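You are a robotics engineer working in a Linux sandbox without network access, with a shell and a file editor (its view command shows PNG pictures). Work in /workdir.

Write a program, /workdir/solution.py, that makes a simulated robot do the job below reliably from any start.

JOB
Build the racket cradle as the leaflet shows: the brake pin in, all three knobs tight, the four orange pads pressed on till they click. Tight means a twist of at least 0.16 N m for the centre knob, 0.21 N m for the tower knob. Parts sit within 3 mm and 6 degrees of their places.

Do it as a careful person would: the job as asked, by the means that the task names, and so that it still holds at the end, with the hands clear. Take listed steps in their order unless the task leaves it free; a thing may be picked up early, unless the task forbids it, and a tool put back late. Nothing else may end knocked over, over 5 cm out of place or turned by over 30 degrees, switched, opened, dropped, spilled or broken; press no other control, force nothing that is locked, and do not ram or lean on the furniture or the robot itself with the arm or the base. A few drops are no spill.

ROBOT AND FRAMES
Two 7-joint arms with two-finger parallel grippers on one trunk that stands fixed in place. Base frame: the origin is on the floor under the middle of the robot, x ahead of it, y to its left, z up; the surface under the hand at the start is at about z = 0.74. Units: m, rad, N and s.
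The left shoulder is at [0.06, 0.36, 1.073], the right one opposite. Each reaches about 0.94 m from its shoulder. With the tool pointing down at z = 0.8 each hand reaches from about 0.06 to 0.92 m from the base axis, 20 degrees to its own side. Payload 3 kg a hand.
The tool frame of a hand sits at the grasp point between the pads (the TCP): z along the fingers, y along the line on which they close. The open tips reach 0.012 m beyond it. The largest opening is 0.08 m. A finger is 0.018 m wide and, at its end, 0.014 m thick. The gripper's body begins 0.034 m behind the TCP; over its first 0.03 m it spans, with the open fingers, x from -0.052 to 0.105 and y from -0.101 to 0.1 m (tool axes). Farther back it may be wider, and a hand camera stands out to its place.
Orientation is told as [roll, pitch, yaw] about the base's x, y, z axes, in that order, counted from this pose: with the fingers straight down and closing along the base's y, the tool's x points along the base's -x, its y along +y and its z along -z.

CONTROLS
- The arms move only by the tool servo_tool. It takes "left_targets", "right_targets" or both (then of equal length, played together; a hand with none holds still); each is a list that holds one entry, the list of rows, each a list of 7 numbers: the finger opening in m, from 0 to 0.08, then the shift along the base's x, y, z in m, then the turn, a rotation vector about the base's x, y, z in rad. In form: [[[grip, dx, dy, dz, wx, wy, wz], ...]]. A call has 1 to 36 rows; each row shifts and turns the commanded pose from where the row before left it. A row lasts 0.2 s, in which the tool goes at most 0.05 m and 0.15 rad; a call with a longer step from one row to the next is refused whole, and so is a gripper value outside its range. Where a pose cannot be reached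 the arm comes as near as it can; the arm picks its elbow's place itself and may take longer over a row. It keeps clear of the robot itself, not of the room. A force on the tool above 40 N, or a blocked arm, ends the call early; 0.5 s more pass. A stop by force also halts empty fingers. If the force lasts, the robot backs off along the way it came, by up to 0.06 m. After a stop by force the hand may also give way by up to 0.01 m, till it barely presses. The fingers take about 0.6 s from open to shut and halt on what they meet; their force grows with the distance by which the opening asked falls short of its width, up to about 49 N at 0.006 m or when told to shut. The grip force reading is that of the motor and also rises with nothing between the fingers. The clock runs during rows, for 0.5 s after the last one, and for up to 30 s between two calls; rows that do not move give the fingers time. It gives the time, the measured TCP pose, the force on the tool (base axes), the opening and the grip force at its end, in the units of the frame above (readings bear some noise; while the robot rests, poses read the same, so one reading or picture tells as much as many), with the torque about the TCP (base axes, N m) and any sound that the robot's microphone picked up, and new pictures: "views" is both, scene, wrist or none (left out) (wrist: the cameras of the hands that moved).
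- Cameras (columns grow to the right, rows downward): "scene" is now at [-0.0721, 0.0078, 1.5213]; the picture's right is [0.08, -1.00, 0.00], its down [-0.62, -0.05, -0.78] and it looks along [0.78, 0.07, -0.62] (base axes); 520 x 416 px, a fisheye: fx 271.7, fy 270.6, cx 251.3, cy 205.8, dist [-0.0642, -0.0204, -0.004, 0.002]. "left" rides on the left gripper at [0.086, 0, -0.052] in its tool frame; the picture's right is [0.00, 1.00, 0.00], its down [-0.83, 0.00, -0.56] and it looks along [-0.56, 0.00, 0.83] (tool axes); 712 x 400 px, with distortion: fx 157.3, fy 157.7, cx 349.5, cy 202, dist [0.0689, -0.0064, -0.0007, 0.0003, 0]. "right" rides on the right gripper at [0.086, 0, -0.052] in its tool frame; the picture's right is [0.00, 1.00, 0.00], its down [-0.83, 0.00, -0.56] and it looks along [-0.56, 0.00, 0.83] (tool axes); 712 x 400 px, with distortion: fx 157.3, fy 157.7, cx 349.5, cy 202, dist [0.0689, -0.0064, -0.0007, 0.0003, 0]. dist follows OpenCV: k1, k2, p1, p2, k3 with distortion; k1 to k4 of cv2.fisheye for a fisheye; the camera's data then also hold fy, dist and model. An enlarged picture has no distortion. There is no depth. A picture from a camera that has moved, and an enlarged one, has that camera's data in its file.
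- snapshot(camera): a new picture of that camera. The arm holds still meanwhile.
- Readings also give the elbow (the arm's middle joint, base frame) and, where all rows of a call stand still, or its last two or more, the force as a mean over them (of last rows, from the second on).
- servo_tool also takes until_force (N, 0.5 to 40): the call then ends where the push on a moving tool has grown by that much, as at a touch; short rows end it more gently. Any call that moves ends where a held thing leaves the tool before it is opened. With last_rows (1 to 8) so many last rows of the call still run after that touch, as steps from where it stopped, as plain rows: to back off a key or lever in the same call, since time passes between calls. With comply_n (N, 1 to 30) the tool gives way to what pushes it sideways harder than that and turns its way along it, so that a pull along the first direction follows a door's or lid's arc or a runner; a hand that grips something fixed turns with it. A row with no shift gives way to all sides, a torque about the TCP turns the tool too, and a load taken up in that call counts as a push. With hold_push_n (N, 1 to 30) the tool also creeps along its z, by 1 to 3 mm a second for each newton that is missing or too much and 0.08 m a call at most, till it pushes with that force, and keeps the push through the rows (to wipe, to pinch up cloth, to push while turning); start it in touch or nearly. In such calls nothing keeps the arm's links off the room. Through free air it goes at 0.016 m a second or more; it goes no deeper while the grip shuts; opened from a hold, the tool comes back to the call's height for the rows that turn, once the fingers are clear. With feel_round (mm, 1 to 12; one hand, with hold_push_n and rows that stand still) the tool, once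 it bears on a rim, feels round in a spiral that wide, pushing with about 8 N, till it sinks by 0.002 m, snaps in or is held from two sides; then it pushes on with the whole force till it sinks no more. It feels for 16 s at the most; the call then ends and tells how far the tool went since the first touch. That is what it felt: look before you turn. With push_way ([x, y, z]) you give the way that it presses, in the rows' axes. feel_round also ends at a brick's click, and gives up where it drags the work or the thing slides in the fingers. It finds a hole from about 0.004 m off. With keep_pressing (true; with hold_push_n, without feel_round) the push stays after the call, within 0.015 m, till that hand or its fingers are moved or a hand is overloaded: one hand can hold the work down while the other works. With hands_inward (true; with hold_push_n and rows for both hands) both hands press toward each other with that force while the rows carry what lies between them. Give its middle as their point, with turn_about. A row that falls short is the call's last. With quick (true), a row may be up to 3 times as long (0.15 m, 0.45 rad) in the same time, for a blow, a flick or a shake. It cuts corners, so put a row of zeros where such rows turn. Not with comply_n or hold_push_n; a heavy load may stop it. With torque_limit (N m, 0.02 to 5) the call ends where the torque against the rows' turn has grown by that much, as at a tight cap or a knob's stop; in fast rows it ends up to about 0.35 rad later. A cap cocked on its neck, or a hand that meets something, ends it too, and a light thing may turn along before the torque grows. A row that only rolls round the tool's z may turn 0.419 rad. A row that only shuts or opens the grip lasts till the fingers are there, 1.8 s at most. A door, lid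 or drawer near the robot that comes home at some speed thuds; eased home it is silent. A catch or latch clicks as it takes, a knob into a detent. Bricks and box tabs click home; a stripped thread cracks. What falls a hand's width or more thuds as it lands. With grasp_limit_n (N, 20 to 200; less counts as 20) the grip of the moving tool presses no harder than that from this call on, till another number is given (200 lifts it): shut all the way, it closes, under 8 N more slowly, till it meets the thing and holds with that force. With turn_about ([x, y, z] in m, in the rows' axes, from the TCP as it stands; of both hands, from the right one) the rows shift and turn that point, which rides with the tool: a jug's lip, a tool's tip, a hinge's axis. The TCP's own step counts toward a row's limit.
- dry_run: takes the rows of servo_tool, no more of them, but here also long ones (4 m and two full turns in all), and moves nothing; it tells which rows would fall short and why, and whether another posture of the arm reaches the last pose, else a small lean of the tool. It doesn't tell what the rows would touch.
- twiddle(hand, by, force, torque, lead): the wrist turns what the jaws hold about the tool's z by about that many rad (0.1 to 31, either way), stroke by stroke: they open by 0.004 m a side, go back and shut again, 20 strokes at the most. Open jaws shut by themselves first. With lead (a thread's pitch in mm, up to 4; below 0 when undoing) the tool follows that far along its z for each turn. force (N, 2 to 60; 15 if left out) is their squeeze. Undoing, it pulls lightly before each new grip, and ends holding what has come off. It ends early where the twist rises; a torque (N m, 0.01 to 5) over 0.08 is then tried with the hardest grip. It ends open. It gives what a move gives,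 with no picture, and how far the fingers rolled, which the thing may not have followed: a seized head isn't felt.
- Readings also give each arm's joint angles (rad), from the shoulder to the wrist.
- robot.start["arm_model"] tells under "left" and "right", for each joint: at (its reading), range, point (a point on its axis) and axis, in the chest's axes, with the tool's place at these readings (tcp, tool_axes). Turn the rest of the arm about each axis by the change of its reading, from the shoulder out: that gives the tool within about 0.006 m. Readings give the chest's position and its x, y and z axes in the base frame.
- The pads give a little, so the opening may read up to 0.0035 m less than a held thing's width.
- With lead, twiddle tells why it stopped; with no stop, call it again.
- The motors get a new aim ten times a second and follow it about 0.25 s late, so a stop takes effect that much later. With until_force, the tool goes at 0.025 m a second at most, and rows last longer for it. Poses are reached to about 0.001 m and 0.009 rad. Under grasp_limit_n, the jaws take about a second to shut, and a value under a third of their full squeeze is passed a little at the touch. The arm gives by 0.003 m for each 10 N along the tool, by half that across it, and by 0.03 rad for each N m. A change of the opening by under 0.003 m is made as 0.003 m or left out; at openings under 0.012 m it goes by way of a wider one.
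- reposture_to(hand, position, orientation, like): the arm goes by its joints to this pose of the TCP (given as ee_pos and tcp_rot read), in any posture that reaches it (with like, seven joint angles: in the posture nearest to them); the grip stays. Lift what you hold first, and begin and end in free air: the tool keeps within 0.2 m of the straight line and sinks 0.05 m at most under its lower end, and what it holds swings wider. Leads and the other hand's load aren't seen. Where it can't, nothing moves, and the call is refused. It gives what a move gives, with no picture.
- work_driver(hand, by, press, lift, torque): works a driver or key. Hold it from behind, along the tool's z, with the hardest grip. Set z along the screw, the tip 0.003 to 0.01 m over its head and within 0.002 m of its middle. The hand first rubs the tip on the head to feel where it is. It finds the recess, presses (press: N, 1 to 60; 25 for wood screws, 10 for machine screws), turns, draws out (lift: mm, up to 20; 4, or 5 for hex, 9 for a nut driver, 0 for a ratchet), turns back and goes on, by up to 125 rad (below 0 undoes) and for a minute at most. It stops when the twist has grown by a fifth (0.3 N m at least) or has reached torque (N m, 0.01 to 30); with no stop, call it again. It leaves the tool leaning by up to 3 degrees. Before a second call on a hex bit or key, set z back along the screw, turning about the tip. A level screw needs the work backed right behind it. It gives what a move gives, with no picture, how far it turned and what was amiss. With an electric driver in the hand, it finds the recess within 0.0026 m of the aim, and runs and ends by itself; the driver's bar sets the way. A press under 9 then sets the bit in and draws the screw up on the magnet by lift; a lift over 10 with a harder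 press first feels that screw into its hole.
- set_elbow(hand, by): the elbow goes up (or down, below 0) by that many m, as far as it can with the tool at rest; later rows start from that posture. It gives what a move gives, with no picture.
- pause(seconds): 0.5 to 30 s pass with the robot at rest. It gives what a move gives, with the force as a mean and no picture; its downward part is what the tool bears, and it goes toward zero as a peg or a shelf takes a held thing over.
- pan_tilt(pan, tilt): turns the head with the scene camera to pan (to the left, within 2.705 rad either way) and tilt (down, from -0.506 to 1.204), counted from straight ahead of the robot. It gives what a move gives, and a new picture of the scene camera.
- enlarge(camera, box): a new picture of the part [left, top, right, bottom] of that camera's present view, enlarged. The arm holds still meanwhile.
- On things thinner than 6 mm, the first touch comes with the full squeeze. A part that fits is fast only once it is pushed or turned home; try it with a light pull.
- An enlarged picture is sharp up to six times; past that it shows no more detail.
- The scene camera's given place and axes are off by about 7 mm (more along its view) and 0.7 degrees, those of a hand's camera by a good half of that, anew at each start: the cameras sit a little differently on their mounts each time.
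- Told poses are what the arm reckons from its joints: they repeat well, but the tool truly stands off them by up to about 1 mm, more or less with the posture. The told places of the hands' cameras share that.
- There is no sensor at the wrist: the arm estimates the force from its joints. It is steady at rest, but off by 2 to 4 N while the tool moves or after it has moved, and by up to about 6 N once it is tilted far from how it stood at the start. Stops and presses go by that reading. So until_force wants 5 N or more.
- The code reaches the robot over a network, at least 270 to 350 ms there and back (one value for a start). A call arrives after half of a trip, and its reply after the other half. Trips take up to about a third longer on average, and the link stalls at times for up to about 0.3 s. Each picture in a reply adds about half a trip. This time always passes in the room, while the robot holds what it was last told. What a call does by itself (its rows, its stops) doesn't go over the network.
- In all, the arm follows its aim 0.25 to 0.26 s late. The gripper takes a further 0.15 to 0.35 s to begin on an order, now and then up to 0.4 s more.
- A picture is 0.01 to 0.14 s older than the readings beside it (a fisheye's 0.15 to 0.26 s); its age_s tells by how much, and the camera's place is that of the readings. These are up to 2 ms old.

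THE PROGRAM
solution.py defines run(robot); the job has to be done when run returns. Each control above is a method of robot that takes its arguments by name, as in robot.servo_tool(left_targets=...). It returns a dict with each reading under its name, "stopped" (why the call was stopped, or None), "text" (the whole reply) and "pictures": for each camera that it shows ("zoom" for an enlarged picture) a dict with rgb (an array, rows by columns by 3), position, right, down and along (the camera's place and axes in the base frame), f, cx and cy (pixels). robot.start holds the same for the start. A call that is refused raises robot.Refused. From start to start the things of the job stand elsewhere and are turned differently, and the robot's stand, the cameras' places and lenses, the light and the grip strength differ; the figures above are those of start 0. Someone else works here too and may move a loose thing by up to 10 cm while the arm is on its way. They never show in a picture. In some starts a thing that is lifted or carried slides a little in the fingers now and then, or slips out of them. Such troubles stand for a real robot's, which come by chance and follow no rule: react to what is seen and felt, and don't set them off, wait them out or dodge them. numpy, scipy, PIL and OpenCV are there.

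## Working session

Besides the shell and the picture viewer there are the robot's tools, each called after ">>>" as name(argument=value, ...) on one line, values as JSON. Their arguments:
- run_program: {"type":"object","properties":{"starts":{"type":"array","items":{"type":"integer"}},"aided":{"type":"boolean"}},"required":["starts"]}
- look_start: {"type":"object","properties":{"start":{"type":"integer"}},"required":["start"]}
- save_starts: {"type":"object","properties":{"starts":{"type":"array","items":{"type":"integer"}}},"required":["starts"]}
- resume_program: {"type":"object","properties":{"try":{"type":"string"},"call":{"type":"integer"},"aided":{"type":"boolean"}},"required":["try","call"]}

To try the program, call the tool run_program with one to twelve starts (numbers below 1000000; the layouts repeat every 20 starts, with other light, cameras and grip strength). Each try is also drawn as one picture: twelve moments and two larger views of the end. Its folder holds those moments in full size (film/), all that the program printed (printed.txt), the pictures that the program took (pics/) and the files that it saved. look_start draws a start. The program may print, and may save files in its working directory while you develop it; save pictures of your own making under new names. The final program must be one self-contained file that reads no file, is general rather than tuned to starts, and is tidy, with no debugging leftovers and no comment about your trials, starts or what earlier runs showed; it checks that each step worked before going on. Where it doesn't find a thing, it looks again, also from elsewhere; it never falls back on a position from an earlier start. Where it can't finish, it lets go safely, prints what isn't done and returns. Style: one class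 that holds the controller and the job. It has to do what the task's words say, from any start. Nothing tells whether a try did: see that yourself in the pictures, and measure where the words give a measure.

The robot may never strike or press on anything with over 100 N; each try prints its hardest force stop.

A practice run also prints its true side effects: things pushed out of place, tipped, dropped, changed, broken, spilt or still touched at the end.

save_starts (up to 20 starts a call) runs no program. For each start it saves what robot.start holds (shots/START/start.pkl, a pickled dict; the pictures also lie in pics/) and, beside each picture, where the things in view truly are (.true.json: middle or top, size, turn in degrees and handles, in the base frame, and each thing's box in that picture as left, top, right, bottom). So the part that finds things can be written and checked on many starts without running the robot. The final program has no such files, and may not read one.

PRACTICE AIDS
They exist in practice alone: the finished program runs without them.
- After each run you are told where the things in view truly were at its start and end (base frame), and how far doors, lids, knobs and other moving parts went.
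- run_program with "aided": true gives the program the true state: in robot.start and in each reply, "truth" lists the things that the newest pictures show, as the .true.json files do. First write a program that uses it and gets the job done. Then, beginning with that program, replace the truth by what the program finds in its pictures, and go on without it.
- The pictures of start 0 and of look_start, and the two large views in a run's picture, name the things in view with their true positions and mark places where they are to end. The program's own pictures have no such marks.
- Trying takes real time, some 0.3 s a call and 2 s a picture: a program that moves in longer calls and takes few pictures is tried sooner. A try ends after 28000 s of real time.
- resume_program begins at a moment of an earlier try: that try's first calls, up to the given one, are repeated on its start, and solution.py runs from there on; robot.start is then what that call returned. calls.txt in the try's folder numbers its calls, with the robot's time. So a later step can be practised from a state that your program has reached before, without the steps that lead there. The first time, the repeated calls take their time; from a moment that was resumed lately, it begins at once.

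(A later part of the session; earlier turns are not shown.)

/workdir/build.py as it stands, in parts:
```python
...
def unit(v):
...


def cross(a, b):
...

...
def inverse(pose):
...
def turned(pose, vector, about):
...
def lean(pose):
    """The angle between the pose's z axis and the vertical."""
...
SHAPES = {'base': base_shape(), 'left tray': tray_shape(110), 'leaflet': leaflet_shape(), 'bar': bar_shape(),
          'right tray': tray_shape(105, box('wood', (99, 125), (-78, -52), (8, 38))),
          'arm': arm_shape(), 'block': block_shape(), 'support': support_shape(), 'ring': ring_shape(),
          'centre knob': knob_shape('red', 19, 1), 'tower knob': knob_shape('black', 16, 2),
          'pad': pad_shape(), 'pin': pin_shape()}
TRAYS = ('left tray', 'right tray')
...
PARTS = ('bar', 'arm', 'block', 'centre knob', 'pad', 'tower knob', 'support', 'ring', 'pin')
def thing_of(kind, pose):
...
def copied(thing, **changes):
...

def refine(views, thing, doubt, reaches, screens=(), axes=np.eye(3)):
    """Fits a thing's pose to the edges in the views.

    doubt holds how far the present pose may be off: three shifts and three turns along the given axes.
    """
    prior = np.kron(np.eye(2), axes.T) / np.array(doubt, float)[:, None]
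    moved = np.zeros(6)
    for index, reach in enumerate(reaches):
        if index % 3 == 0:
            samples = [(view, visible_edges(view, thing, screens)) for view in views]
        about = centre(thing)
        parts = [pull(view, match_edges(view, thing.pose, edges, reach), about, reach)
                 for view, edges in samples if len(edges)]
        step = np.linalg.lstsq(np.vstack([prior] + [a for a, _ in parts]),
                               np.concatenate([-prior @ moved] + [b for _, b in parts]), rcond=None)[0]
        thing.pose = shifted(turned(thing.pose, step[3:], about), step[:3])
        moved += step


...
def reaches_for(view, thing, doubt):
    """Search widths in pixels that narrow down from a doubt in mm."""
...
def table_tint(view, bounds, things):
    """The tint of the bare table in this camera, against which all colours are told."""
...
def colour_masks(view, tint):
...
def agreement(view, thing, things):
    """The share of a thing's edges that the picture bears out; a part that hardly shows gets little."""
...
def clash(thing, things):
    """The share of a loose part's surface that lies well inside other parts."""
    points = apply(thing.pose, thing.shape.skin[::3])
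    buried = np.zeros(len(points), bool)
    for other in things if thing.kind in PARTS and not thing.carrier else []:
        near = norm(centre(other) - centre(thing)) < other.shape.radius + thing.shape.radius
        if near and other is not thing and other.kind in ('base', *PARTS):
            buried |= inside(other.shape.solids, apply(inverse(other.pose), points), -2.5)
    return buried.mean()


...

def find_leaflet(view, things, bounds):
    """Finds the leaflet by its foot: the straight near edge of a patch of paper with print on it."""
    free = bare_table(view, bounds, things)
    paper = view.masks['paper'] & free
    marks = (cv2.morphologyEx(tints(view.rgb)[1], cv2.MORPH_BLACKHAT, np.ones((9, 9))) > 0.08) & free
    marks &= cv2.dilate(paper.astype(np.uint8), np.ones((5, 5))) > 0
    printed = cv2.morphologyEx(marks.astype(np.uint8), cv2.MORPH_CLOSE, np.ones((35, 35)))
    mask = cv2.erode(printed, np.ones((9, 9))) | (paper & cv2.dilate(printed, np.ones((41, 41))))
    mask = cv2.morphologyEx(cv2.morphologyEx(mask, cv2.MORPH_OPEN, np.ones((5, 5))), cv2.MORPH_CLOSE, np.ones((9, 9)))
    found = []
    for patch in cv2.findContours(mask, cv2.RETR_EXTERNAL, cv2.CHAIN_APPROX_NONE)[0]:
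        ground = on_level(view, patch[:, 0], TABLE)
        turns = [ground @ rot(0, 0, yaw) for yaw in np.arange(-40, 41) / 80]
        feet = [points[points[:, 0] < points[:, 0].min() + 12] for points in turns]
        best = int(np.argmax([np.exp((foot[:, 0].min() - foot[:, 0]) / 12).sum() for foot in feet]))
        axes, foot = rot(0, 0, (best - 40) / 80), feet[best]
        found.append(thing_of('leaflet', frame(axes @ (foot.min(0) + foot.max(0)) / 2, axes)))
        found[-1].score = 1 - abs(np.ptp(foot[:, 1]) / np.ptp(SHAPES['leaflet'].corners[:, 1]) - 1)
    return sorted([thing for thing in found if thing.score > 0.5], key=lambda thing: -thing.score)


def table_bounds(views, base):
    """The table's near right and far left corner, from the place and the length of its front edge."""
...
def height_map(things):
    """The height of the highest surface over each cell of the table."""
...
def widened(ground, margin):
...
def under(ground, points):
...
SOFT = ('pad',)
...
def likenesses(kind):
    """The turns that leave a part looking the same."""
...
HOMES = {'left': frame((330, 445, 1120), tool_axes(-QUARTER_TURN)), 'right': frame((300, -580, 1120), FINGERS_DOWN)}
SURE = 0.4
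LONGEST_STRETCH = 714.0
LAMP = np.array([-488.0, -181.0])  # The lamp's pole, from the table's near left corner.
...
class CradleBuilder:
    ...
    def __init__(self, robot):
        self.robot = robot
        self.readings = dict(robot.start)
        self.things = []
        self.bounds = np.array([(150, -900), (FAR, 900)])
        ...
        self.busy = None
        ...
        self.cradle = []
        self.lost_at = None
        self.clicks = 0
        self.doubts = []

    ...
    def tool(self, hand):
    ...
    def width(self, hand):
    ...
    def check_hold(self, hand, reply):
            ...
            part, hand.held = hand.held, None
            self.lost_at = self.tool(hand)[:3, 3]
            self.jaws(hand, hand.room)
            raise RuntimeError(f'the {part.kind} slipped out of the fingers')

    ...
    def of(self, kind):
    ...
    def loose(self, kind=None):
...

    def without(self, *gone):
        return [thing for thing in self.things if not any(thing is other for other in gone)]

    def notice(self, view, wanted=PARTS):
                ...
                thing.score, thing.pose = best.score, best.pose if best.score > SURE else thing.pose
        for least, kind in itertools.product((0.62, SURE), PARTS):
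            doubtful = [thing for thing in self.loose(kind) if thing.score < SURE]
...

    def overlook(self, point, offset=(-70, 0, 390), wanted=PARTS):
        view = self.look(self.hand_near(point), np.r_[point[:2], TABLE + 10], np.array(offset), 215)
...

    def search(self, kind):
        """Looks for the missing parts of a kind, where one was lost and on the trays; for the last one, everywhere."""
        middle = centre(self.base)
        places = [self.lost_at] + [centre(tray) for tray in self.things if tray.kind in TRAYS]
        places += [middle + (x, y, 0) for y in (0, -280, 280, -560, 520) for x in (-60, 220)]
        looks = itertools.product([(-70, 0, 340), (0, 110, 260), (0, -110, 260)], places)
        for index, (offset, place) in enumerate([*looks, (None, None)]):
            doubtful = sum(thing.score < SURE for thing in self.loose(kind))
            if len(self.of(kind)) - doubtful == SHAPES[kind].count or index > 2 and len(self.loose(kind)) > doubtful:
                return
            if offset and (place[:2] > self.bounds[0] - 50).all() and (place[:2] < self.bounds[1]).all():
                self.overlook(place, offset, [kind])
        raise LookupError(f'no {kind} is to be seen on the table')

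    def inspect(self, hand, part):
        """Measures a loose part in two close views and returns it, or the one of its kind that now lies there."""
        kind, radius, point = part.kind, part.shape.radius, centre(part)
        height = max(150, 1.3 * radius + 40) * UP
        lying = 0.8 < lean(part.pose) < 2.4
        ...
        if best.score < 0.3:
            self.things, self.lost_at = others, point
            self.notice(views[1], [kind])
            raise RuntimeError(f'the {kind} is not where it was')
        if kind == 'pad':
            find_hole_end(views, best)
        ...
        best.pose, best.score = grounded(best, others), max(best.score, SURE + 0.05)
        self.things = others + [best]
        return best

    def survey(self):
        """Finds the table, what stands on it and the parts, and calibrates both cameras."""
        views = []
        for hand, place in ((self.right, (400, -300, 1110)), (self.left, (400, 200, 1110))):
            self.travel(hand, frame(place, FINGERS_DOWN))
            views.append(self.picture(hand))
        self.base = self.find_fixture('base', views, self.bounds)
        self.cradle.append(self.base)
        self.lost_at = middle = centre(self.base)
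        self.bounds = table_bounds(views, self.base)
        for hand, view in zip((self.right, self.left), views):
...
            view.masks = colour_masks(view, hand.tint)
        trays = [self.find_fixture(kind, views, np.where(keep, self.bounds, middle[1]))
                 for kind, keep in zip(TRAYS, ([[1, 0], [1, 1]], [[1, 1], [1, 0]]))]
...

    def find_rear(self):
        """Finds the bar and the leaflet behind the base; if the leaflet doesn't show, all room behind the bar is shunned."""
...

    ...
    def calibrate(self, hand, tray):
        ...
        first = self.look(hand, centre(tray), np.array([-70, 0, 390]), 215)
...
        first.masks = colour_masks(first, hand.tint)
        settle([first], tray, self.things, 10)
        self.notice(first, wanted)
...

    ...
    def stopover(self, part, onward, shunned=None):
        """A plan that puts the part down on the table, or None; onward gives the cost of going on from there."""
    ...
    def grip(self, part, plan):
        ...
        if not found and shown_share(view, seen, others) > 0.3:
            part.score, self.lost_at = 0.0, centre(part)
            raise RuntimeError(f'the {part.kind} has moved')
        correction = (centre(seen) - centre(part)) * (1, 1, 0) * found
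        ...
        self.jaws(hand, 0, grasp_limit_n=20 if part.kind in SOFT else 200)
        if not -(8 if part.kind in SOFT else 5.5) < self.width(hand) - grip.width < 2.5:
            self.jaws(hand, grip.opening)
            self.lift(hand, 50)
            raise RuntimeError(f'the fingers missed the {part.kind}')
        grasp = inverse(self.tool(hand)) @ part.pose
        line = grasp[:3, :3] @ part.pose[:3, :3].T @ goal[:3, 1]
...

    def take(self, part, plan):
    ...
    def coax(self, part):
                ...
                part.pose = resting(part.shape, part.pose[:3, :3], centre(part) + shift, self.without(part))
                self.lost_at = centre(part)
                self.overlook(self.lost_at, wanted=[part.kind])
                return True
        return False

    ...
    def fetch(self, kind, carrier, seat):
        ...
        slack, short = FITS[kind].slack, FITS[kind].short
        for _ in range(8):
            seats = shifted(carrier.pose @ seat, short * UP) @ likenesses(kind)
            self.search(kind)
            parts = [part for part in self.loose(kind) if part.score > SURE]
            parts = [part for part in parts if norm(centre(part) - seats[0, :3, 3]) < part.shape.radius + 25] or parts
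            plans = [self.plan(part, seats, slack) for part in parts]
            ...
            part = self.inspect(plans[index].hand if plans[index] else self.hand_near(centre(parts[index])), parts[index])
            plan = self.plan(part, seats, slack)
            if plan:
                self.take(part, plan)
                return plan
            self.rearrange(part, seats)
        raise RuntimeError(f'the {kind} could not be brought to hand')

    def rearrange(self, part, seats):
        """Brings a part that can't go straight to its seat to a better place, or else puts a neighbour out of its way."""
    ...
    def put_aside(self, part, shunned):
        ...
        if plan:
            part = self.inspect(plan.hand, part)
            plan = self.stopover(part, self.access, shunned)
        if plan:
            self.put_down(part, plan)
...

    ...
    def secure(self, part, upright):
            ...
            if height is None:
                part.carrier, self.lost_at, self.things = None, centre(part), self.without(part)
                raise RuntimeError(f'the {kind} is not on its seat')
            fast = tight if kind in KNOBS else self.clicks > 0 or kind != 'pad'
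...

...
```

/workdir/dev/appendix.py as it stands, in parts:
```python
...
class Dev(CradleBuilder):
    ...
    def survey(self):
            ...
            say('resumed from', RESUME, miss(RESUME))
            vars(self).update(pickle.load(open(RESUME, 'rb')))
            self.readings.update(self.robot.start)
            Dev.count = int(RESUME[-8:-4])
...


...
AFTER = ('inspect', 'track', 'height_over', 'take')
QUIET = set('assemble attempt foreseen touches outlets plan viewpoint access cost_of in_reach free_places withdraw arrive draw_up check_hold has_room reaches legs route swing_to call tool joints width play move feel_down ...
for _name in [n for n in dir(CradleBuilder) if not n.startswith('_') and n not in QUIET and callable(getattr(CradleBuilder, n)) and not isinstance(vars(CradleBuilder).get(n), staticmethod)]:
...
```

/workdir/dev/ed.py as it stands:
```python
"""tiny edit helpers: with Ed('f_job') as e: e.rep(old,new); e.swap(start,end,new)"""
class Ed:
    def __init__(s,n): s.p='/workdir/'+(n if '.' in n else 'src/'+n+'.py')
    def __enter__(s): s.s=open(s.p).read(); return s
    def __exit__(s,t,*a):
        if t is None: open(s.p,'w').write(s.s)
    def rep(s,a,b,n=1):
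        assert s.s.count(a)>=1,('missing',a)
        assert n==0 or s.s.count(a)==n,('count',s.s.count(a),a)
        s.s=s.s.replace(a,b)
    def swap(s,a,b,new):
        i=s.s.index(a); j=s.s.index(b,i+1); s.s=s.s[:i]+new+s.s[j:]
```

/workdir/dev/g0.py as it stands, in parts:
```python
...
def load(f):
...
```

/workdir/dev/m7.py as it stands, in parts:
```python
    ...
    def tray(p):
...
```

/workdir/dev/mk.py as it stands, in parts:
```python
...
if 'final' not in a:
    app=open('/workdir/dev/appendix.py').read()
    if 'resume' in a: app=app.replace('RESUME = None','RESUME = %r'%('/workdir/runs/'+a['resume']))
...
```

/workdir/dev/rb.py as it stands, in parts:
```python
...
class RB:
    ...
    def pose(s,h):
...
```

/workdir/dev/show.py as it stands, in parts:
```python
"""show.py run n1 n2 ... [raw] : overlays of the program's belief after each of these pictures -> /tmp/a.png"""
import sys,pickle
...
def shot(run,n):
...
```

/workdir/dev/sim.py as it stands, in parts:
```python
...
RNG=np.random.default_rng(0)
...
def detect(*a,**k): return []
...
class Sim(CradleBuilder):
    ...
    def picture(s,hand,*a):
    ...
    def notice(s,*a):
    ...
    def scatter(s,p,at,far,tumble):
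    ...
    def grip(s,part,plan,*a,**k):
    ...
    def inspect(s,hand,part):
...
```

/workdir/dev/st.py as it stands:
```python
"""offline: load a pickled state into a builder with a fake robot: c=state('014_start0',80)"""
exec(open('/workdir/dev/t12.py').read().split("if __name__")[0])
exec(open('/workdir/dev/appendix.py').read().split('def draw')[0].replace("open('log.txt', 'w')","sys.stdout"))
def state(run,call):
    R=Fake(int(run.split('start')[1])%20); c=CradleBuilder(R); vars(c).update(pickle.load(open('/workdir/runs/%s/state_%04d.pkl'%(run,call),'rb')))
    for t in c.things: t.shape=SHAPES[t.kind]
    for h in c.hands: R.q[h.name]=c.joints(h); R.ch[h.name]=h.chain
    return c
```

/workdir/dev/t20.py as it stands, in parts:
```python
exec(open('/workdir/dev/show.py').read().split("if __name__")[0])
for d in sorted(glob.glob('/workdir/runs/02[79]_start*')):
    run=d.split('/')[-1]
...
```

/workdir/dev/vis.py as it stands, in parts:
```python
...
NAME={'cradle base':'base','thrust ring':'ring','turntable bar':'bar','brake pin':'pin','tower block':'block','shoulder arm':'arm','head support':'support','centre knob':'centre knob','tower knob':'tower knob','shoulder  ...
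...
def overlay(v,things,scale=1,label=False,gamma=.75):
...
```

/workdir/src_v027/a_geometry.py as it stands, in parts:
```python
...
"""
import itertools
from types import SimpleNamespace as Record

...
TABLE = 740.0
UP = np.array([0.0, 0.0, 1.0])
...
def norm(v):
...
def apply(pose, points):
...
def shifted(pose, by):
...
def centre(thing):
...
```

```bash
cd /workdir; export OMP_NUM_THREADS=1 OPENBLAS_NUM_THREADS=1; cp -r src src_v029; cat dev/sim.py; python - <<'EOF'
exec(open('/workdir/dev/ed.py').read())
with Ed('d_finding') as e:
    e.rep('''    """The share of a loose part's surface that lies well inside other parts."""''','''    """The share of a loose part's surface that lies well inside other things."""''')
    e.rep("other.kind in ('base', *PARTS):","other.kind not in TRAYS:")
    e.rep('''def find_leaflet(view, things, bounds):''','''def detect_on(shelf, view, kind, things):
    """Finds the things of a kind that have come to rest on a mounted bar or arm, by taking its top for the table."""
    def sunk(thing, by):
        return copied(thing, pose=shifted(thing.pose, -by * UP))

    rise = apply(shelf.pose, shelf.shape.solids[0].corners)[:, 2].max() - TABLE
    lowered = copied(sunk(view, rise), screens=[sunk(screen, rise) for screen in view.screens])
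    above = [sunk(thing, rise) for thing in things if thing.kind in PARTS and thing.pose[2, 3] > shelf.pose[2, 3] + 5]
    corners, top = apply(shelf.pose, shelf.shape.corners)[:, :2], widened(height_map([shelf]), 4)
    found = detect(lowered, kind, above, np.array([corners.min(0) - 30, corners.max(0) + 30]), 0.5)
    return [sunk(thing, -rise) for thing in found if under(top, centre(thing)[None])[0] > TABLE]


def find_leaflet(view, things, bounds):''')
with Ed('f_job') as e:
    e.rep('''        self.lost_at = None
''','''        self.last_seen = {kind: [] for kind in PARTS}
        self.blanks = {kind: [] for kind in PARTS}
''')
    e.rep("            self.lost_at = self.tool(hand)[:3, 3]\n","            self.last_seen[part.kind].append(self.tool(hand)[:3, 3])\n")
    e.swap("        for least, kind in itertools.product((0.62, SURE), PARTS):","    def overlook(",'''        for least, kind in itertools.product((PLAIN, SURE), PARTS):
            if self.missing(kind) and (kind in wanted or least > SURE):
                known = self.without(*(thing for thing in self.loose() if thing.score < SURE))
                found = list(filter(self.credible, detect(view, kind, known, self.bounds + [[-20], [20]], least)))
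                for shelf in known if wanted == [kind] and least == SURE else []:
                    if shelf.kind in ('bar', 'arm') and shelf.carrier and not found:
                        found = list(filter(self.credible, detect_on(shelf, view, kind, known)))
                self.things += found
                ranked = sorted(self.loose(kind), key=lambda thing: thing.score)
                for thing in ranked[:max(0, len(self.of(kind)) - SHAPES[kind].count)]:
                    self.forget(thing)

    def missing(self, kind):
        return SHAPES[kind].count - len(self.of(kind)) + sum(thing.score < SURE for thing in self.loose(kind))

    def credible(self, find):
        """A faint find is not believed off the table, or where a close look has shown nothing of its kind."""
        spot = centre(find)
        on_table = (spot[:2] > self.bounds[0]).all() and (spot[:2] < self.bounds[1]).all()
        return find.score > PLAIN or on_table and all(norm(spot - blank) > 30 for blank in self.blanks[find.kind])

    def forget(self, part):
        self.things = self.without(part)
        self.last_seen[part.kind].append(centre(part))

''')
    e.swap("    def search(self, kind):","    def inspect(self, hand, part):",'''    def search(self, kind):
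        """Looks for the missing parts of a kind where they were last seen and on the trays; if none shows, everywhere."""
        likely, trays = [], [centre(tray) for tray in self.things if tray.kind in TRAYS]
        for place in [centre(part) for part in self.loose(kind) if part.score < SURE] + self.last_seen[kind][:-5:-1] + trays:
            likely += [place] if all(norm((place - other)[:2]) > 70 for other in likely) else []
        (near, right), (_, left) = self.bounds
        grid = [np.array([x, y, TABLE]) for x in np.arange(near + 100, 950, 190) for y in np.linspace(right + 130, left - 150, 6)]
        grid.sort(key=lambda place: min(norm(place - other) for other in likely))
        offsets = [(-70, 0, 340), (0, 110, 260), (0, -110, 260)]
        for index, (offset, place) in enumerate(itertools.product(offsets, likely + grid)):
            if not self.missing(kind) or index >= len(likely) and self.sure(kind):
                return
            with contextlib.suppress(RuntimeError):
                self.overlook(place, offset, [kind])
        if not self.sure(kind):
            raise LookupError(f'no {kind} is to be seen on the table')

''')
    e.rep('''    def without(self, *gone):''','''    def sure(self, kind):
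        return [part for part in self.loose(kind) if part.score >= SURE]

    def without(self, *gone):''')
    e.rep('''        """Measures a loose part in two close views and returns it, or the one of its kind that now lies there."""''',
          '''        """Measures a loose part in two close views; returns it, or the one of its kind that now lies there, or None."""''')
    e.rep('''            self.things, self.lost_at = others, point
            self.notice(views[1], [kind])
            raise RuntimeError(f'the {kind} is not where it was')
''','''            self.things = others
            self.forget(part)
            self.blanks[kind].append(point)
            self.notice(views[1], [kind])
            return None
''')
    e.rep("        self.lost_at = middle = centre(self.base)\n        self.bounds = table_bounds(views, self.base)\n        for hand, view in zip((self.right, self.left), views):\n            hand.tint = table_tint(view, self.bounds, self.things)\n            view.masks = colour_masks(view, hand.tint)\n",
          "        self.bounds, middle = table_bounds(views, self.base), centre(self.base)\n")
    e.rep('''            views.append(self.picture(hand))
        self.base = ''','''            views.append(self.picture(hand))
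            self.take_tint(hand, views[-1], np.array([(450, -450), (950, 450)]))
        self.base = ''')
    e.rep('''        hand.tint = table_tint(first, self.bounds, self.things)
        first.masks = colour_masks(first, hand.tint)
''','''        self.take_tint(hand, first, self.bounds)
''')
    e.rep('''    def find_rear(self):''','''    def take_tint(self, hand, view, bounds):
        hand.tint = table_tint(view, bounds, self.things)
        view.masks = colour_masks(view, hand.tint)

    def find_rear(self):''')
    e.rep("            part.score, self.lost_at = 0.0, centre(part)\n","            part.score = 0.0\n")
    e.rep('''                self.lost_at = centre(part)
                self.overlook(self.lost_at, wanted=[part.kind])
''','''                self.overlook(centre(part), wanted=[part.kind])
''')
    e.rep('''                part.carrier, self.lost_at, self.things = None, centre(part), self.without(part)
''','''                part.carrier = None
                self.forget(part)
''')
    e.rep('''        for _ in range(8):
            seats = shifted(carrier.pose @ seat, short * UP) @ likenesses(kind)
            self.search(kind)
            parts = [part for part in self.loose(kind) if part.score > SURE]
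''','''        for _ in range(10):
            seats = shifted(carrier.pose @ seat, short * UP) @ likenesses(kind)
            self.search(kind)
            parts = self.sure(kind)
''')
    e.rep('''            plan = self.plan(part, seats, slack)
            if plan:
                self.take(part, plan)
                return plan
            self.rearrange(part, seats)
''','''            if plan := part and self.plan(part, seats, slack):
                self.take(part, plan)
                return plan
            if part:
                self.rearrange(part, seats)
''')
    e.rep('''            part = self.inspect(plan.hand, part)
            plan = self.stopover(part, self.access, shunned)
''','''            part = self.inspect(plan.hand, part)
            plan = part and self.stopover(part, self.access, shunned)
''')
    e.rep('''        if not -(8 if part.kind in SOFT else 5.5) < self.width(hand) - grip.width < 2.5:
''','''        if not -(8 if part.kind in SOFT else 5.5) < self.width(hand) - grip.width < 2.5:
            if self.width(hand) < 2:
                self.blanks[part.kind].append(centre(part))
                self.forget(part)
''')
    e.rep("SURE = 0.4\n","SURE, PLAIN = 0.4, 0.62  # How well a picture must bear out a part to count at all, and to be beyond doubt.\n")
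with Ed('a_geometry') as e:
    e.rep("import itertools\n","import contextlib\nimport itertools\n")
EOF
head -20 src/a_geometry.py
```

```text
"""offline planning simulation: sim.py layouts seeds [v] ; vision is stubbed, motion follows the IK"""
exec(open('/workdir/dev/st.py').read())
import collections, traceback
RNG=np.random.default_rng(0)
def slide(*a,**k): pass
def refine(views,thing,doubt,*a,**k): pass
def agreement(*a): return .8
def shown_share(*a): return .5
def detect(*a,**k): return []
def find_hole_end(*a): pass
def edge_support(*a): return 1,1
def rate(views,thing,things): thing.score=.8; return .8
def settle(views,thing,things,doubt=3):
    thing.true=getattr(thing,'true',thing.pose)
    thing.pose=shifted(turned(thing.true,RNG.normal(0,.004,3),centre(thing)),RNG.normal(0,.6,3)); thing.score=.8; return .8
class Robot(Fake):
    want=0; w={'left':80,'right':80}
    def servo_tool(s,**a):
        h='left' if 'left_targets' in a else 'right'; r=Fake.servo_tool(s,**a)
        r[h+'_gripper_width']=max(r[h+'_gripper_width'],s.want/1e3)
        if a.get('until_force',0)>20: r['heard']='snap'
        return r
    def twiddle(s,hand,**a): return dict(s.reply(hand),text='torque asked for')
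class Sim(CradleBuilder):
    verbose=False
    def note(s,*a):
        s.notes.append(' '.join(short(x) for x in a))
        if s.verbose: print('   ',s.notes[-1])
    def picture(s,hand,*a):
        s.pics+=1; return Record(screens=[None],pose=s.tool(hand)@hand.camera,f=500)
    def notice(s,*a):
        for t in s.loose(): t.score=.8
        if s.dropped: s.things.append(s.dropped); s.dropped=None
    def gauge_grasp(s,hand): pass
    def measure_grasp(s,hand):
        hand.grasp=shifted(hand.grasp,RNG.normal(0,.3,3)*(1,0,1))
        if s.step==s.drop_step and hand.held.kind!='bar':
            s.drop_step=None; p=hand.held; hand.held=None; s.robot.want=0
            a,b=p.pose[:3,3],s.tool(hand)[:3,3]; s.lost_at=a+RNG.uniform(0,1)*(b-a)
            s.dropped=s.scatter(p,s.lost_at,120,True); s.note('DROP',p); raise RuntimeError('dev slip')
    def height_over(s,part,*a):
        part.pose=part.carrier.pose@part.seat; CradleBuilder.height_over(s,part,*a); part.pose=part.carrier.pose@part.seat; return 0.0
    def scatter(s,p,at,far,tumble):
        others=s.without(p); H=height_map(others); F=height_map([t for t in others if t.kind in TRAYS])
        for _ in range(500):
            d=RNG.normal(size=2); spot=at[:2]+unit(d)*far*np.sqrt(RNG.uniform())
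            rests=[r for r,_ in p.shape.rests if p.kind!='pin' or abs(r[2,2])<.01]
            axes=rot(0,0,RNG.uniform(0,6.28))@rests[RNG.integers(len(rests))] if tumble else rot(0,0,RNG.uniform(-.5,.5))@p.pose[:3,:3]
            T=resting(p.shape,axes,spot,others); pts=apply(T,p.shape.skin)
            if overlap(widened(H,2),pts)<.5 and (pts[:,:2]>s.bounds[0]).all() and (pts[:,:2]<s.bounds[1]).all():
                p.pose=p.true=T; break
        p.score=.8; return p
    def grip(s,part,plan,*a,**k):
        s.robot.want=plan.grip.width
        if s.verbose: s.note('take',part,plan)
        return CradleBuilder.grip(s,part,plan,*a,**k)
    def let_go(s,hand,*a):
        s.robot.want=0; p=CradleBuilder.let_go(s,hand,*a)
        if apply(p.pose,p.shape.corners)[:,2].min()<TABLE+20 and p.kind!='pin':
            ups=np.vstack([r[2]@likenesses(p.kind)[:,:3,:3] for r,_ in p.shape.rests]); up=ups[(ups@p.pose[2,:3]).argmax()]
            p.pose=resting(p.shape,rot(*swing(p.pose[:3,:3]@up,UP))@p.pose[:3,:3],centre(p),s.without(p))
        p.true=p.pose; return p
    def put_down(s,part,plan,*a,**k):
        s.note('put',part,plan.hand,plan.seat); s.puts+=1; return CradleBuilder.put_down(s,part,plan,*a,**k)
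    def drag(s,part,plan):
        s.note('drag',part,plan); s.puts+=100; return CradleBuilder.drag(s,part,plan)
    def inspect(s,hand,part):
        if s.step==s.move_step:
            s.move_step=None; s.scatter(part,centre(part),100,False); s.note('MOVE',part)
        return CradleBuilder.inspect(s,hand,part)
    def mount(s,kind,*a):
        s.step+=1
        if s.verbose: print('step',s.step,kind)
        return CradleBuilder.mount(s,kind,*a)
    def survey(s): pass
def make(layout,seed):
    global RNG; RNG=np.random.default_rng(seed*100+layout)
    f=sorted(glob.glob('/workdir/runs/02[34]_start%d/state_*.pkl'%layout))[0]
    R=Robot(layout); c=Sim(R); vars(c).update(pickle.load(open(f,'rb')))
    for t in c.things: t.shape=SHAPES[t.kind]
    for h in c.hands: R.q[h.name]=c.joints(h); R.ch[h.name]=h.chain; c.readings.update(R.reply(h.name))
    fresh=Sim(R)
    for h,g in zip(c.hands,fresh.hands): h.home=g.home; [setattr(h,k,v) for k,v in vars(g).items() if not hasattr(h,k)]
    c.bounds[1,1]=np.clip(c.bounds[0,1]+1330,c.bounds[1,1]-30,c.bounds[1,1]+120)
    if layout==17 and c.of('leaflet')[0].pose[0,3]<500: c.of('leaflet')[0].pose=frame((700,-100,740))
    c.cradle=[c.base]; c.notes=[]; c.pics=c.puts=0; c.step=-1; c.dropped=None
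    c.move_step=RNG.integers(16) if seed else None; c.drop_step=RNG.integers(16) if seed%2==0 and seed else None
    c.missing=[k for k in PARTS for _ in range(SHAPES[k].count-len(c.of(k)))]
    for k in c.missing: c.things.append(c.scatter(thing_of(k,np.eye(4)),centre(c.of(TRAYS[k not in TIPPING])[0]),130,False))
    return c
def one(a):
    global print
    import builtins
    c=make(*a); t=time.process_time(); out=[]
    print=lambda *x: (out.append(' '.join(map(str,x))),Sim.verbose and builtins.print(*x))
    try: c.build()
    except Exception: out.append(traceback.format_exc()[-600:])
    print=builtins.print
    ok=out[-1]=='The cradle is built.'; cnt=collections.Counter(o.replace('; trying again','').split('. Not done')[0] for o in out if 'dev slip' not in o and o!='The cradle is built.')
    return ok,'%d/%d %s cpu%.0f calls%s puts%d %s %s %s'%(*a,'ok' if ok else 'FAIL@%d'%c.step,time.process_time()-t,c.robot.n,c.puts,c.missing or '',dict(cnt) or '','' if ok else [n for n in c.notes if n[:4] in('MOVE','DROP')])
if __name__=='__main__':
    rng=lambda s:[i for a in s.split(',') for i in (range(int(a.split('-')[0]),int(a.split('-')[-1])+1))]
    jobs=[tuple(map(int,a.split('/'))) for a in sys.argv[1].split(',')] if '/' in sys.argv[1] else [(l,s) for s in rng(sys.argv[2]) for l in rng(sys.argv[1])]; Sim.verbose='v' in sys.argv[3:]
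    import multiprocessing as mp
    res=[]
    for ok,line in (map(one,jobs) if len(jobs)==1 else mp.Pool(2).imap(one,jobs)):
        res.append(ok)
        if not('q' in sys.argv[3:] and ok and '{' not in line): print(line[:420],flush=True)
    print(sum(res),'of',len(res))
"""Builds the racket cradle with two arms, guided by the cameras on the hands.

Every part has a small solid model. A part is found by matching the model's outline and edges to a
picture, gripped where the hand has room both at the part and at its place, measured again in the
fingers, lowered under force control and checked in a last picture.

Lengths are in mm, angles in rad, and a pose is a 4 x 4 matrix in the robot's base frame.
"""
import contextlib
import itertools
from types import SimpleNamespace as Record

import cv2
import numpy as np
from scipy.spatial.transform import Rotation

cv2.setNumThreads(1)

# ---------------------------------------------------------------------------------------- geometry
```

```bash
cd /workdir; export OMP_NUM_THREADS=1 OPENBLAS_NUM_THREADS=1; python - <<'EOF'
exec(open('/workdir/dev/ed.py').read())
with Ed('dev/sim.py') as e:
    e.rep('c.missing','c.absent',0)
    e.rep("s.lost_at=a+RNG.uniform(0,1)*(b-a)","at=a+RNG.uniform(0,1)*(b-a); s.last_seen[p.kind].append(at)")
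    e.rep("s.scatter(p,s.lost_at,120,True)","s.scatter(p,at,120,True)")
with Ed('dev/appendix.py') as e:
    e.rep("            vars(self).update(pickle.load(open(RESUME, 'rb')))\n","            self.last_seen, self.blanks = {k: [] for k in PARTS}, {k: [] for k in PARTS}\n            vars(self).update(pickle.load(open(RESUME, 'rb')))\n")
    e.rep("QUIET = set('assemble","QUIET = set('missing credible sure take_tint assemble")
EOF
cat > dev/t21.py <<'EOF'
exec(open('/workdir/dev/show.py').read().split("if __name__")[0])
for run,ns in (('029_start23',(90,93,96,99,102,111)),):
    for n in ns:
        v=shot(run,n); known=[t for t in v.things if t.kind!='support' or t.carrier]
        print(run,n,[(centre(t).round(),round(t.score,2)) for t in detect(v,'support',known,v.e['bounds']+[[-20],[20]],.4)])
run='029_start24'; S=pickle.load(open('/workdir/runs/%s/shots.pkl'%run,'rb'))
print([(t['name'],np.round(t['centre'],3).tolist(),t['tilt']) for t in S[-1]['truth'] if 'knob' in t['name']])
for e in S[-60:]:
    if 'search' not in e['tag']: continue
    v=shot(run,e['n']); known=[t for t in v.things if t.kind!='tower knob' or t.carrier]
    t0=time.process_time()
    r=[(sh.kind,centre(t).round().tolist(),round(t.score,2),round(np.degrees(lean(t.pose)))) for sh in known if sh.kind in('bar','arm') and sh.carrier for t in detect_on(sh,v,'tower knob',known)]
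    print(e['n'],'%.1fs'%(time.process_time()-t0),r)
EOF
python dev/t21.py
```

```text
029_start23 90 []
029_start23 93 []
029_start23 96 []
029_start23 99 []
029_start23 102 []
029_start23 111 []
[('centre knob', [0.441, 0.172, 0.81], 0), ('tower knob', [0.305, 0.087, 0.882], 0), ('tower knob', [0.513, 0.287, 0.869], 173)]
119 0.5s [('arm', [512.0, 284.0, 876.0], np.float64(0.64), 0), ('arm', [487.0, 288.0, 883.0], np.float64(0.57), 97)]
120 0.1s []
121 0.0s []
122 1.1s []
125 0.3s []
128 1.1s [('arm', [508.0, 284.0, 876.0], np.float64(0.65), 0)]
129 0.1s []
130 0.0s []
131 1.2s []
134 0.4s []
135 0.1s []
136 0.0s []
137 0.9s []
140 0.4s []
141 0.1s []
142 0.0s []
143 1.1s []
146 0.4s []
147 0.1s []
148 0.0s []
149 1.1s []
152 0.4s []
```

```bash
cd /workdir; export OMP_NUM_THREADS=1 OPENBLAS_NUM_THREADS=1; cat > dev/t22.py <<'EOF'
exec(open('/workdir/dev/show.py').read().split("if __name__")[0])
import collections
rows=collections.defaultdict(list)
for d in sorted(glob.glob('/workdir/runs/'+(sys.argv[1] if len(sys.argv)>1 else '02[79]')+'_start*')):
    run=d.split('/')[-1]; S=pickle.load(open(d+'/shots.pkl','rb')); prev=None
    for e in S:
        if not e['held'] or not e['tag'].endswith('measure_grasp') or not e['truth']: continue
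        k,p=e['held'][0]; c=centre(thing_of(k,p))
        T=[t for t in e['truth'] if NAME.get(t['name'])==k]
        if not T: continue
        t=min(T,key=lambda t:norm(np.array(t['centre'])*1e3-c)); tc=np.array(t['centre'])*1e3
        if norm(tc-c)>25: continue
        R=e['tool'][:3,:3]; err=(c-tc)@R; tin=(tc-e['tool'][:3,3])@R
        g='gauge' in e['tag']
        if g: prev=tin
        rows[k,g].append((run[2:].replace('_start','/'),e['n'],err,tin-prev if prev is not None else tin*0,t['tilt'],np.degrees(lean(p))))
for (k,g),r in sorted(rows.items()):
    E=np.array([x[2] for x in r]); m=np.median(E,0); D=E-m
    print('%-12s %s n%3d median %s sd %s'%(k,'gauge' if g else 'later',len(r),m.round(1),(1.48*np.median(np.abs(D),0)).round(2)),'| big:',' '.join('%s#%d%s moved%s'%(x[0],x[1],(x[2]-m).round(1),x[3].round(0)) for x in r if norm((x[2]-m)[:2])>2.0)[:330].replace('. ',' ').replace('  ',' '))
EOF
python dev/t22.py
```

```text
arm          later n 36 median [-0.5  0.1 -0.2] sd [0.9  0.77 0.54] | big: 
arm          gauge n 36 median [-0.2  0.3 -0. ] sd [1.04 1.22 0.16] | big: 7/12#78[ 2.2 -0.6 0.1] moved[0 0 0.] 9/21#72[ 0.5 -2.5 -0 ] moved[0 0 0.]
bar          later n 18 median [ 0.2  0.  -0.5] sd [1.17 0.55 0.53] | big: 9/24#28[ 2.1 -0.4 -0.7] moved[-0 1 -0.]
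bar          gauge n 19 median [ 0.7  0.4 -0.7] sd [1.09 0.99 0.58] | big: 7/15#26[-1.8 1.3 -0.6] moved[0 0 0.] 9/21#26[-2.1 -1.3 -0.2] moved[0 0 0.] 9/22#27[-0.7 -2.1 0.1] moved[0 0 0.] 9/24#26[ 2  0.1 -0.2] moved[0 0 0.] 9/26#27[-2.4 -0.2 0.6] moved[0 0 0.]
block        later n 38 median [-0.4  0.2 -0.1] sd [0.64 0.8  0.58] | big: 7/15#64[-2  0.4 -0.3] moved[ 0 -0 0.] 9/22#59[ 3.6 -1.3 -0.9] moved[-1 0 1.]
block        gauge n 38 median [-0.5  0.3  0.1] sd [0.79 0.73 0.11] | big: 7/12#57[ 0.6 -1.9 -0.1] moved[0 0 0.]
centre knob  later n 18 median [-1.2  0.3 -0.1] sd [0.48 0.61 0.37] | big: 9/25#48[-2.5 0.1 1.4] moved[ 0 0 -0.]
centre knob  gauge n 18 median [-0.8  0.1 -0.1] sd [0.31 0.48 0.07] | big: 
pad          later n 46 median [-0.7  0.1 -0. ] sd [1.04 0.49 0.74] | big: 7/19#139[ 2.8 -0 -1.3] moved[0 0 0.] 9/25#149[ 2.2 0.2 -1.3] moved[-0 -0 0.] 9/37#147[ 2.5 -0.8 -0.9] moved[-0 0 -0.] 9/37#158[ 2.8 0.7 -1.9] moved[-1 -1 1.]
pad          gauge n 43 median [-0.3  0.2  0.4] sd [1.03 0.51 0.16] | big: 9/37#137[ 1.9 -0.8 -0.6] moved[0 0 0.]
pin          later n 32 median [-0.2  0.1 -0.2] sd [1.44 0.65 1.06] | big: 7/10#36[-3.8 -0.9 1.7] moved[ 0 0 -1.] 7/12#35[-2.9 -0.1 2.1] moved[1 0 0.] 7/12#37[-2.4 0.2 3 ] moved[ 1 -1 -3.] 7/12#43[-4.1 1.4 -1.7] moved[ 2 -2 1.] 7/13#57[2 0.7 0.2] moved[-1 -1 0.] 9/20#65[-1.9 0.8 -0.5] moved[ 1 -1 -0.] 9/20#71[-5.2 0.8 -0.8] moved[0 1 1.] 9/24#35[-2 -0.3 0.8] moved[-0 -0 
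pin          gauge n 28 median [-0.2 -0.1 -0.5] sd [1.45 0.71 0.63] | big: 7/11#36[-2.1 0.1 0 ] moved[0 0 0.] 7/17#44[-2.5 -0  1.5] moved[0 0 0.] 7/18#34[ 2.2 0.7 -0.4] moved[0 0 0.] 9/20#69[-2.6 0.4 0.3] moved[0 0 0.] 9/24#33[-2.5 -1.3 -0 ] moved[0 0 0.] 9/26#34[ 2.1 -1 -0.3] moved[0 0 0.]
ring         later n 18 median [-0.2  0.1  0. ] sd [0.64 0.61 0.55] | big: 
ring         gauge n 18 median [ 0.1  0.3 -0.5] sd [0.5  0.35 0.27] | big: 
support      later n 42 median [-0.3  0.1  0.1] sd [1.09 0.83 0.73] | big: 7/12#87[4.4 0.5 2 ] moved[ 0 -0 -0.] 7/12#89[5.7 0.4 5.1] moved[-2 -0 -4.] 7/12#91[6.5 0.3 6.2] moved[-3 0 -6.] 7/13#118[ 2.3 1.5 -1.4] moved[0 0 1.] 9/22#80[ 2.2 -0.1 0.7] moved[ 0 1 -0.] 9/26#81[ 2.1 -0.2 -0.4] moved[-0 -0 -0.] 9/26#88[-4.3 -0.7 5.4] moved[0 0 0.] 9/37#87[ 4 -0.6 1.4] moved[-1 1 0.]
support      gauge n 41 median [ 0.1 -0.2  0.1] sd [1.29 0.95 0.34] | big: 7/1#77[-2.1 -0.7 -0.1] moved[0 0 0.] 7/11#87[ 2.1 0.7 -0.7] moved[0 0 0.] 7/12#85[3 0.5 1.2] moved[0 0 0.] 7/13#116[1.4 1.9 0.6] moved[0 0 0.] 7/15#90[-1.8 1.1 -0.5] moved[0 0 0.] 7/18#84[-1.7 1.1 -0.4] moved[0 0 0.] 7/18#91[-1.6 1.2 -0.4] moved[0 0 0.] 7/18#98[-2.3 1.4 -0.3] moved[0 0 0.] 9/21#86[-3.2 -0.
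tower knob   later n 33 median [-0.9  0.4 -0. ] sd [0.79 0.97 0.57] | big: 7/13#144[ 1.4 -1.6 0.7] moved[-0 1 -0.] 9/24#111[-4.7 -1.1 2.2] moved[1 0 1.]
tower knob   gauge n 35 median [-0.8  0.1 -0.1] sd [0.58 0.64 0.11] | big: 
```

```bash
cd /workdir; export OMP_NUM_THREADS=1 OPENBLAS_NUM_THREADS=1; cat >> dev/t22.py <<'EOF'
print('MOVED')
for (k,g),r in sorted(rows.items()):
    for x in r:
        if norm(x[3])>2.2: print(k,x[0],x[1],'moved',x[3].round(1),'err',x[2].round(1),'tilt',x[4],round(x[5],1))
EOF
python dev/t22.py | sed -n '/MOVED/,$p'; grep -h "TRUE\|slid\|slip" runs/029_start2[0-3]/log.txt | grep -i "slid\|slip" | cut -c1-200 | head -8; cat runs/029_start20/printed.txt
```

```text
MOVED
arm 7/19 76 moved [-0.4 -1.   2.3] err [ 0.4  1.7 -0.8] tilt 0 0.2
arm 9/24 73 moved [-0.6  0.2  6.7] err [ 1.  -0.7 -1.4] tilt 1 1.0
bar 7/15 28 moved [0.3 1.  2.7] err [-1.1  0.4 -1.4] tilt 1 0.7
block 7/11 54 moved [0.4 0.5 3.3] err [-0.2 -0.2  0.2] tilt 1 0.2
block 9/21 51 moved [0.2 0.2 2.6] err [-0.8  1.  -0.5] tilt 1 0.6
block 9/24 66 moved [1.3 0.5 5.3] err [-0.7  0.3  0.4] tilt 1 0.5
pin 7/12 37 moved [ 1.  -0.6 -2.8] err [-2.7  0.2  2.9] tilt 11 7.5
pin 7/12 43 moved [ 1.5 -1.5  1.5] err [-4.3  1.5 -1.8] tilt 3 2.8
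support 7/11 82 moved [-1.5 -0.4 14.7] err [ 0.5  1.6 -2.8] tilt 0 1.5
support 7/12 89 moved [-2.1 -0.2 -3.6] err [5.4 0.5 5.2] tilt 11 1.6
support 7/12 91 moved [-3.4  0.1 -6.1] err [6.2 0.4 6.3] tilt 14 1.7
support 7/12 93 moved [-4.4 -0.4 -9.1] err [0.7 0.8 0.2] tilt 17 17.4
pin: the pin is not on its seat; trying again
pin: the pin does not go on; trying again
pad: the pad is not on its seat; trying again
The cradle is built.
calls 860 clock 2256 cpu 96 MB 187
```

```bash
cd /workdir; export OMP_NUM_THREADS=1 OPENBLAS_NUM_THREADS=1; python - <<'EOF'
exec(open('/workdir/dev/ed.py').read())
with Ed('c_edges') as e:
    e.rep('''def refine(views, thing, doubt, reaches, screens=(), axes=np.eye(3)):''','''def refine(views, thing, doubt, reaches, screens=(), axes=np.eye(3), pivot=None):''')
    e.rep('''three shifts and three turns along the given axes.''','''three shifts and three turns about the pivot, along the given axes.''')
    e.rep('''        about = centre(thing)
        parts = [pull''','''        about = centre(thing) if pivot is None else pivot
        parts = [pull''')
EOF
cat > dev/t23.py <<'EOF'
exec(open('/workdir/dev/show.py').read().split("if __name__")[0])
import collections, multiprocessing as mp
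def old(view,part,tool,before):
    trials = [(0, 0, 0, 0)] + [(0.06, x, z, turn) for x, z, turn in [(0, 4, 0), (0, 8, 0), (4, 0, 0), (-4, 0, 0), (0, -4, 0), (0, 0, 0.12), (0, 0, -0.12),(0, 0, 0.3), (0, 0, -0.3)]]
    across = 0.02 if part.kind in SOFT else 0.5
    best, best_score = tool @ before, 0.3
    for handicap, x, z, turn in trials:
        trial = copied(part, pose=tool @ shifted(turned(before, turn * Y, np.zeros(3)), (x, 0, z)), carrier=1)
        doubt = [3, across, 3, 0.02, 0.1, 0.02] if handicap else [2, across, 2, 0.01, 0.03, 0.02]
        refine([view], trial, doubt, reaches_for(view, trial, 2.5 if handicap else 1.5), axes=tool[:3, :3])
        score = agreement(view, trial, []) - handicap
        if score > best_score: best, best_score = trial.pose, score
        if best_score > 0.62: break
    return inverse(tool)@best,best_score
exec(open('/workdir/dev/t23v.py').read())
def one(d):
    run=d.split('/')[-1]; S=pickle.load(open(d+'/shots.pkl','rb')); out=[]; st=None
    for e in S:
        if not e['held'] or not e['tag'].endswith('measure_grasp') or not e['truth']: continue
        k,p=e['held'][0]; part=thing_of(k,p); c=centre(part); tool=e['tool']
        T=[t for t in e['truth'] if NAME.get(t['name'])==k]
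        t=min(T,key=lambda t:norm(np.array(t['centre'])*1e3-c)) if T else None
        tin=apply(inverse(tool),np.array(t['centre'])*1e3) if t and norm(np.array(t['centre'])*1e3-c)<25 else None
        v=shot(run,e['n'])
        if 'gauge' in e['tag']:
            g=inverse(tool)@p; seen,s0=old(v,part,tool,g); st=dict(bias=apply(seen,part.shape.middle)-apply(g,part.shape.middle),cur={n:seen for n in VAR},t0=tin,g=g,s0=s0); continue
        res={}
        for n,f in VAR.items():
            st['cur'][n],sc=f(v,part,tool,st['cur'][n])
            if tin is not None and st['t0'] is not None:
                est=shifted(st['cur'][n],-st['bias'])
                res[n]=(apply(est,part.shape.middle)-apply(st['g'],part.shape.middle)-(tin-st['t0']),np.degrees(lean(tool@est)),sc)
        if res: out.append((k,run[2:].replace('_start','/'),e['n'],res,t['tilt'],st['s0']))
    return out
R=sum(mp.Pool(2).map(one,sorted(glob.glob('/workdir/runs/02[79]_start*'))),[])
pickle.dump(R,open('/tmp/t23.pkl','wb'))
for n in VAR:
    print('==',n)
    for k in PARTS:
        r=[x for x in R if x[0]==k]; E=np.array([x[3][n][0] for x in r])
        def tl(a): return min(a,180-a)
        print('%-12s n%d rms %s'%(k,len(r),np.sqrt((E**2).mean(0)).round(2)),' '.join('%s#%d%s t%d/%.0f'%(x[1],x[2],x[3][n][0].round(0).astype(int),x[4],x[3][n][1]) for x in r if norm(x[3][n][0])>2.6 or abs(tl(x[4])-tl(x[3][n][1]))>3.5 and k!='block')[:260].replace('  ',' '))
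EOF
cat > dev/t23v.py <<'EOF'
def mk(play,hc,stop=.62,tw=.01):
  def new(view,part,tool,before):
    line=tool[:3,1]; down=unit(line*line[2]-UP); axes=np.column_stack([cross(line,down),line,down]); P=tool@before
    trials=[(0,0,0,play)]+[(0.03,s,0,play) for s in (3,6,10,15,-3)]+[(0.06,0,t,0.3) for t in (.12,-.12,.3,-.3)]+[(hc,s,0,3) for s in (0,4,-4)]
    best,best_score=P,.3
    for h,sink,turn,pl in trials:
        trial=copied(part,pose=shifted(turned(P,turn*line,tool[:3,3]),sink*down),carrier=1)
        refine([view],trial,[pl,0.02 if part.kind in SOFT else min(.5,3*pl),3,tw,0.1 if turn or pl>1 else .03,2*tw],reaches_for(view,trial,2 if h else 1.5),axes=axes,pivot=tool[:3,3])
        score=agreement(view,trial,[])-h
        if score>best_score: best,best_score=trial.pose,score
        if best_score>stop: break
    return inverse(tool)@best,best_score
  return new
VAR={'old':old,'new':mk(.03,.15)}
EOF
time python dev/t23.py
```

```text
== old
bar          n18 rms [0.94 0.81 0.55] 7/11#28[-2 0 1] t0/0
arm          n36 rms [1.04 1.07 0.64] 9/22#66[ 0 -3 0] t0/0
block        n38 rms [0.77 0.61 0.49] 
centre knob  n18 rms [0.74 0.48 0.58] 7/12#50[-1 0 1] t0/4
pad          n46 rms [1.37 0.48 0.9 ] 7/10#134[-1 0 0] t0/4 7/11#148[-3 0 0] t1/3 7/15#119[ 2 -1 -2] t2/1 7/15#123[ 3 0 -2] t3/2 7/19#139[ 2 0 -2] t1/1 9/25#149[ 2 0 -2] t1/1 9/37#158[ 3 1 -2] t1/1
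tower knob   n33 rms [1.01 0.6  0.5 ] 9/24#111[-3 0 1] t1/2
support      n42 rms [1.9  1.01 1.63] 7/11#82[ 1 2 -2] t0/1 7/12#89[2 0 4] t11/2 7/12#91[3 0 5] t14/2 7/12#93[-2 0 -1] t17/17 7/18#99[3 0 1] t90/90 9/21#81[-3 -2 0] t0/0 9/22#87[-1 1 7] t1/8 9/26#88[-9 1 3] t5/1 9/33#101[3 1 0] t0/0
ring         n18 rms [0.41 0.35 0.54] 
pin          n32 rms [1.3  0.91 1.23] 7/10#36[-2 -1 3] t3/2 7/12#35[-2 0 2] t1/1 7/12#37[-2 1 3] t11/8 7/12#43[-4 3 -2] t3/3 9/20#34[-1 -1 2] t90/81 9/24#35[1 1 1] t8/4
== new
bar          n18 rms [0.74 0.98 0.46] 
arm          n36 rms [0.81 0.99 0.81] 9/22#66[-1 -3 0] t0/0
block        n38 rms [0.74 0.55 0.49] 
centre knob  n18 rms [0.52 0.5  0.43] 
pad          n46 rms [0.8  0.47 0.73] 9/20#182[-3 0 0] t1/1 9/37#164[-1 0 0] t0/4
tower knob   n33 rms [0.93 0.56 0.44] 7/13#144[ 3 -2 -1] t1/5 9/24#111[-3 0 1] t1/2
support      n42 rms [1.12 0.93 1.27] 7/12#89[2 0 4] t11/2 7/12#91[3 0 5] t14/2 7/12#93[2 1 4] t17/7 9/20#115[0 0 0] t0/4 9/21#81[-3 -2 0] t0/1 9/26#88[0 0 0] t5/0
ring         n18 rms [0.36 0.36 0.69] 
pin          n32 rms [1.41 0.87 1.04] 7/12#37[1 1 2] t11/6 7/12#43[-3 3 -2] t3/2 9/20#34[-1 -1 0] t90/94 9/20#40[-4 0 -1] t4/2 9/26#36[-4 1 1] t2/2
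real	0m27.701s
user	0m52.484s
sys	0m0.975s
```

```bash
cd /workdir; export OMP_NUM_THREADS=1 OPENBLAS_NUM_THREADS=1; cat > dev/t24.py <<'EOF'
exec(open('/workdir/dev/show.py').read().split("if __name__")[0])
ims=[]
for a in sys.argv[1:]:
    run,n=a.split('#'); run='02'+run.replace('/','_start'); n=int(n)
    S=pickle.load(open('/workdir/runs/%s/shots.pkl'%run,'rb')); g=max(e['n'] for e in S[:n] if 'gauge' in e['tag'])
    for m in (g,n):
        v=shot(run,m); im=overlay(v,v.held)[:,156:556].copy(); cv2.putText(im,'%s %d s%.2f'%(run,m,agreement(v,copied(v.held[0],carrier=1),[])),(4,14),0,.5,(0,0,255),1); ims.append(im)
grid(ims,'/tmp/a.png',cols=4,scale=.9)
EOF
python dev/t24.py 9/24#111 7/13#144 9/20#40 9/26#36 9/20#182 7/12#91
```

```text
(no output)
```

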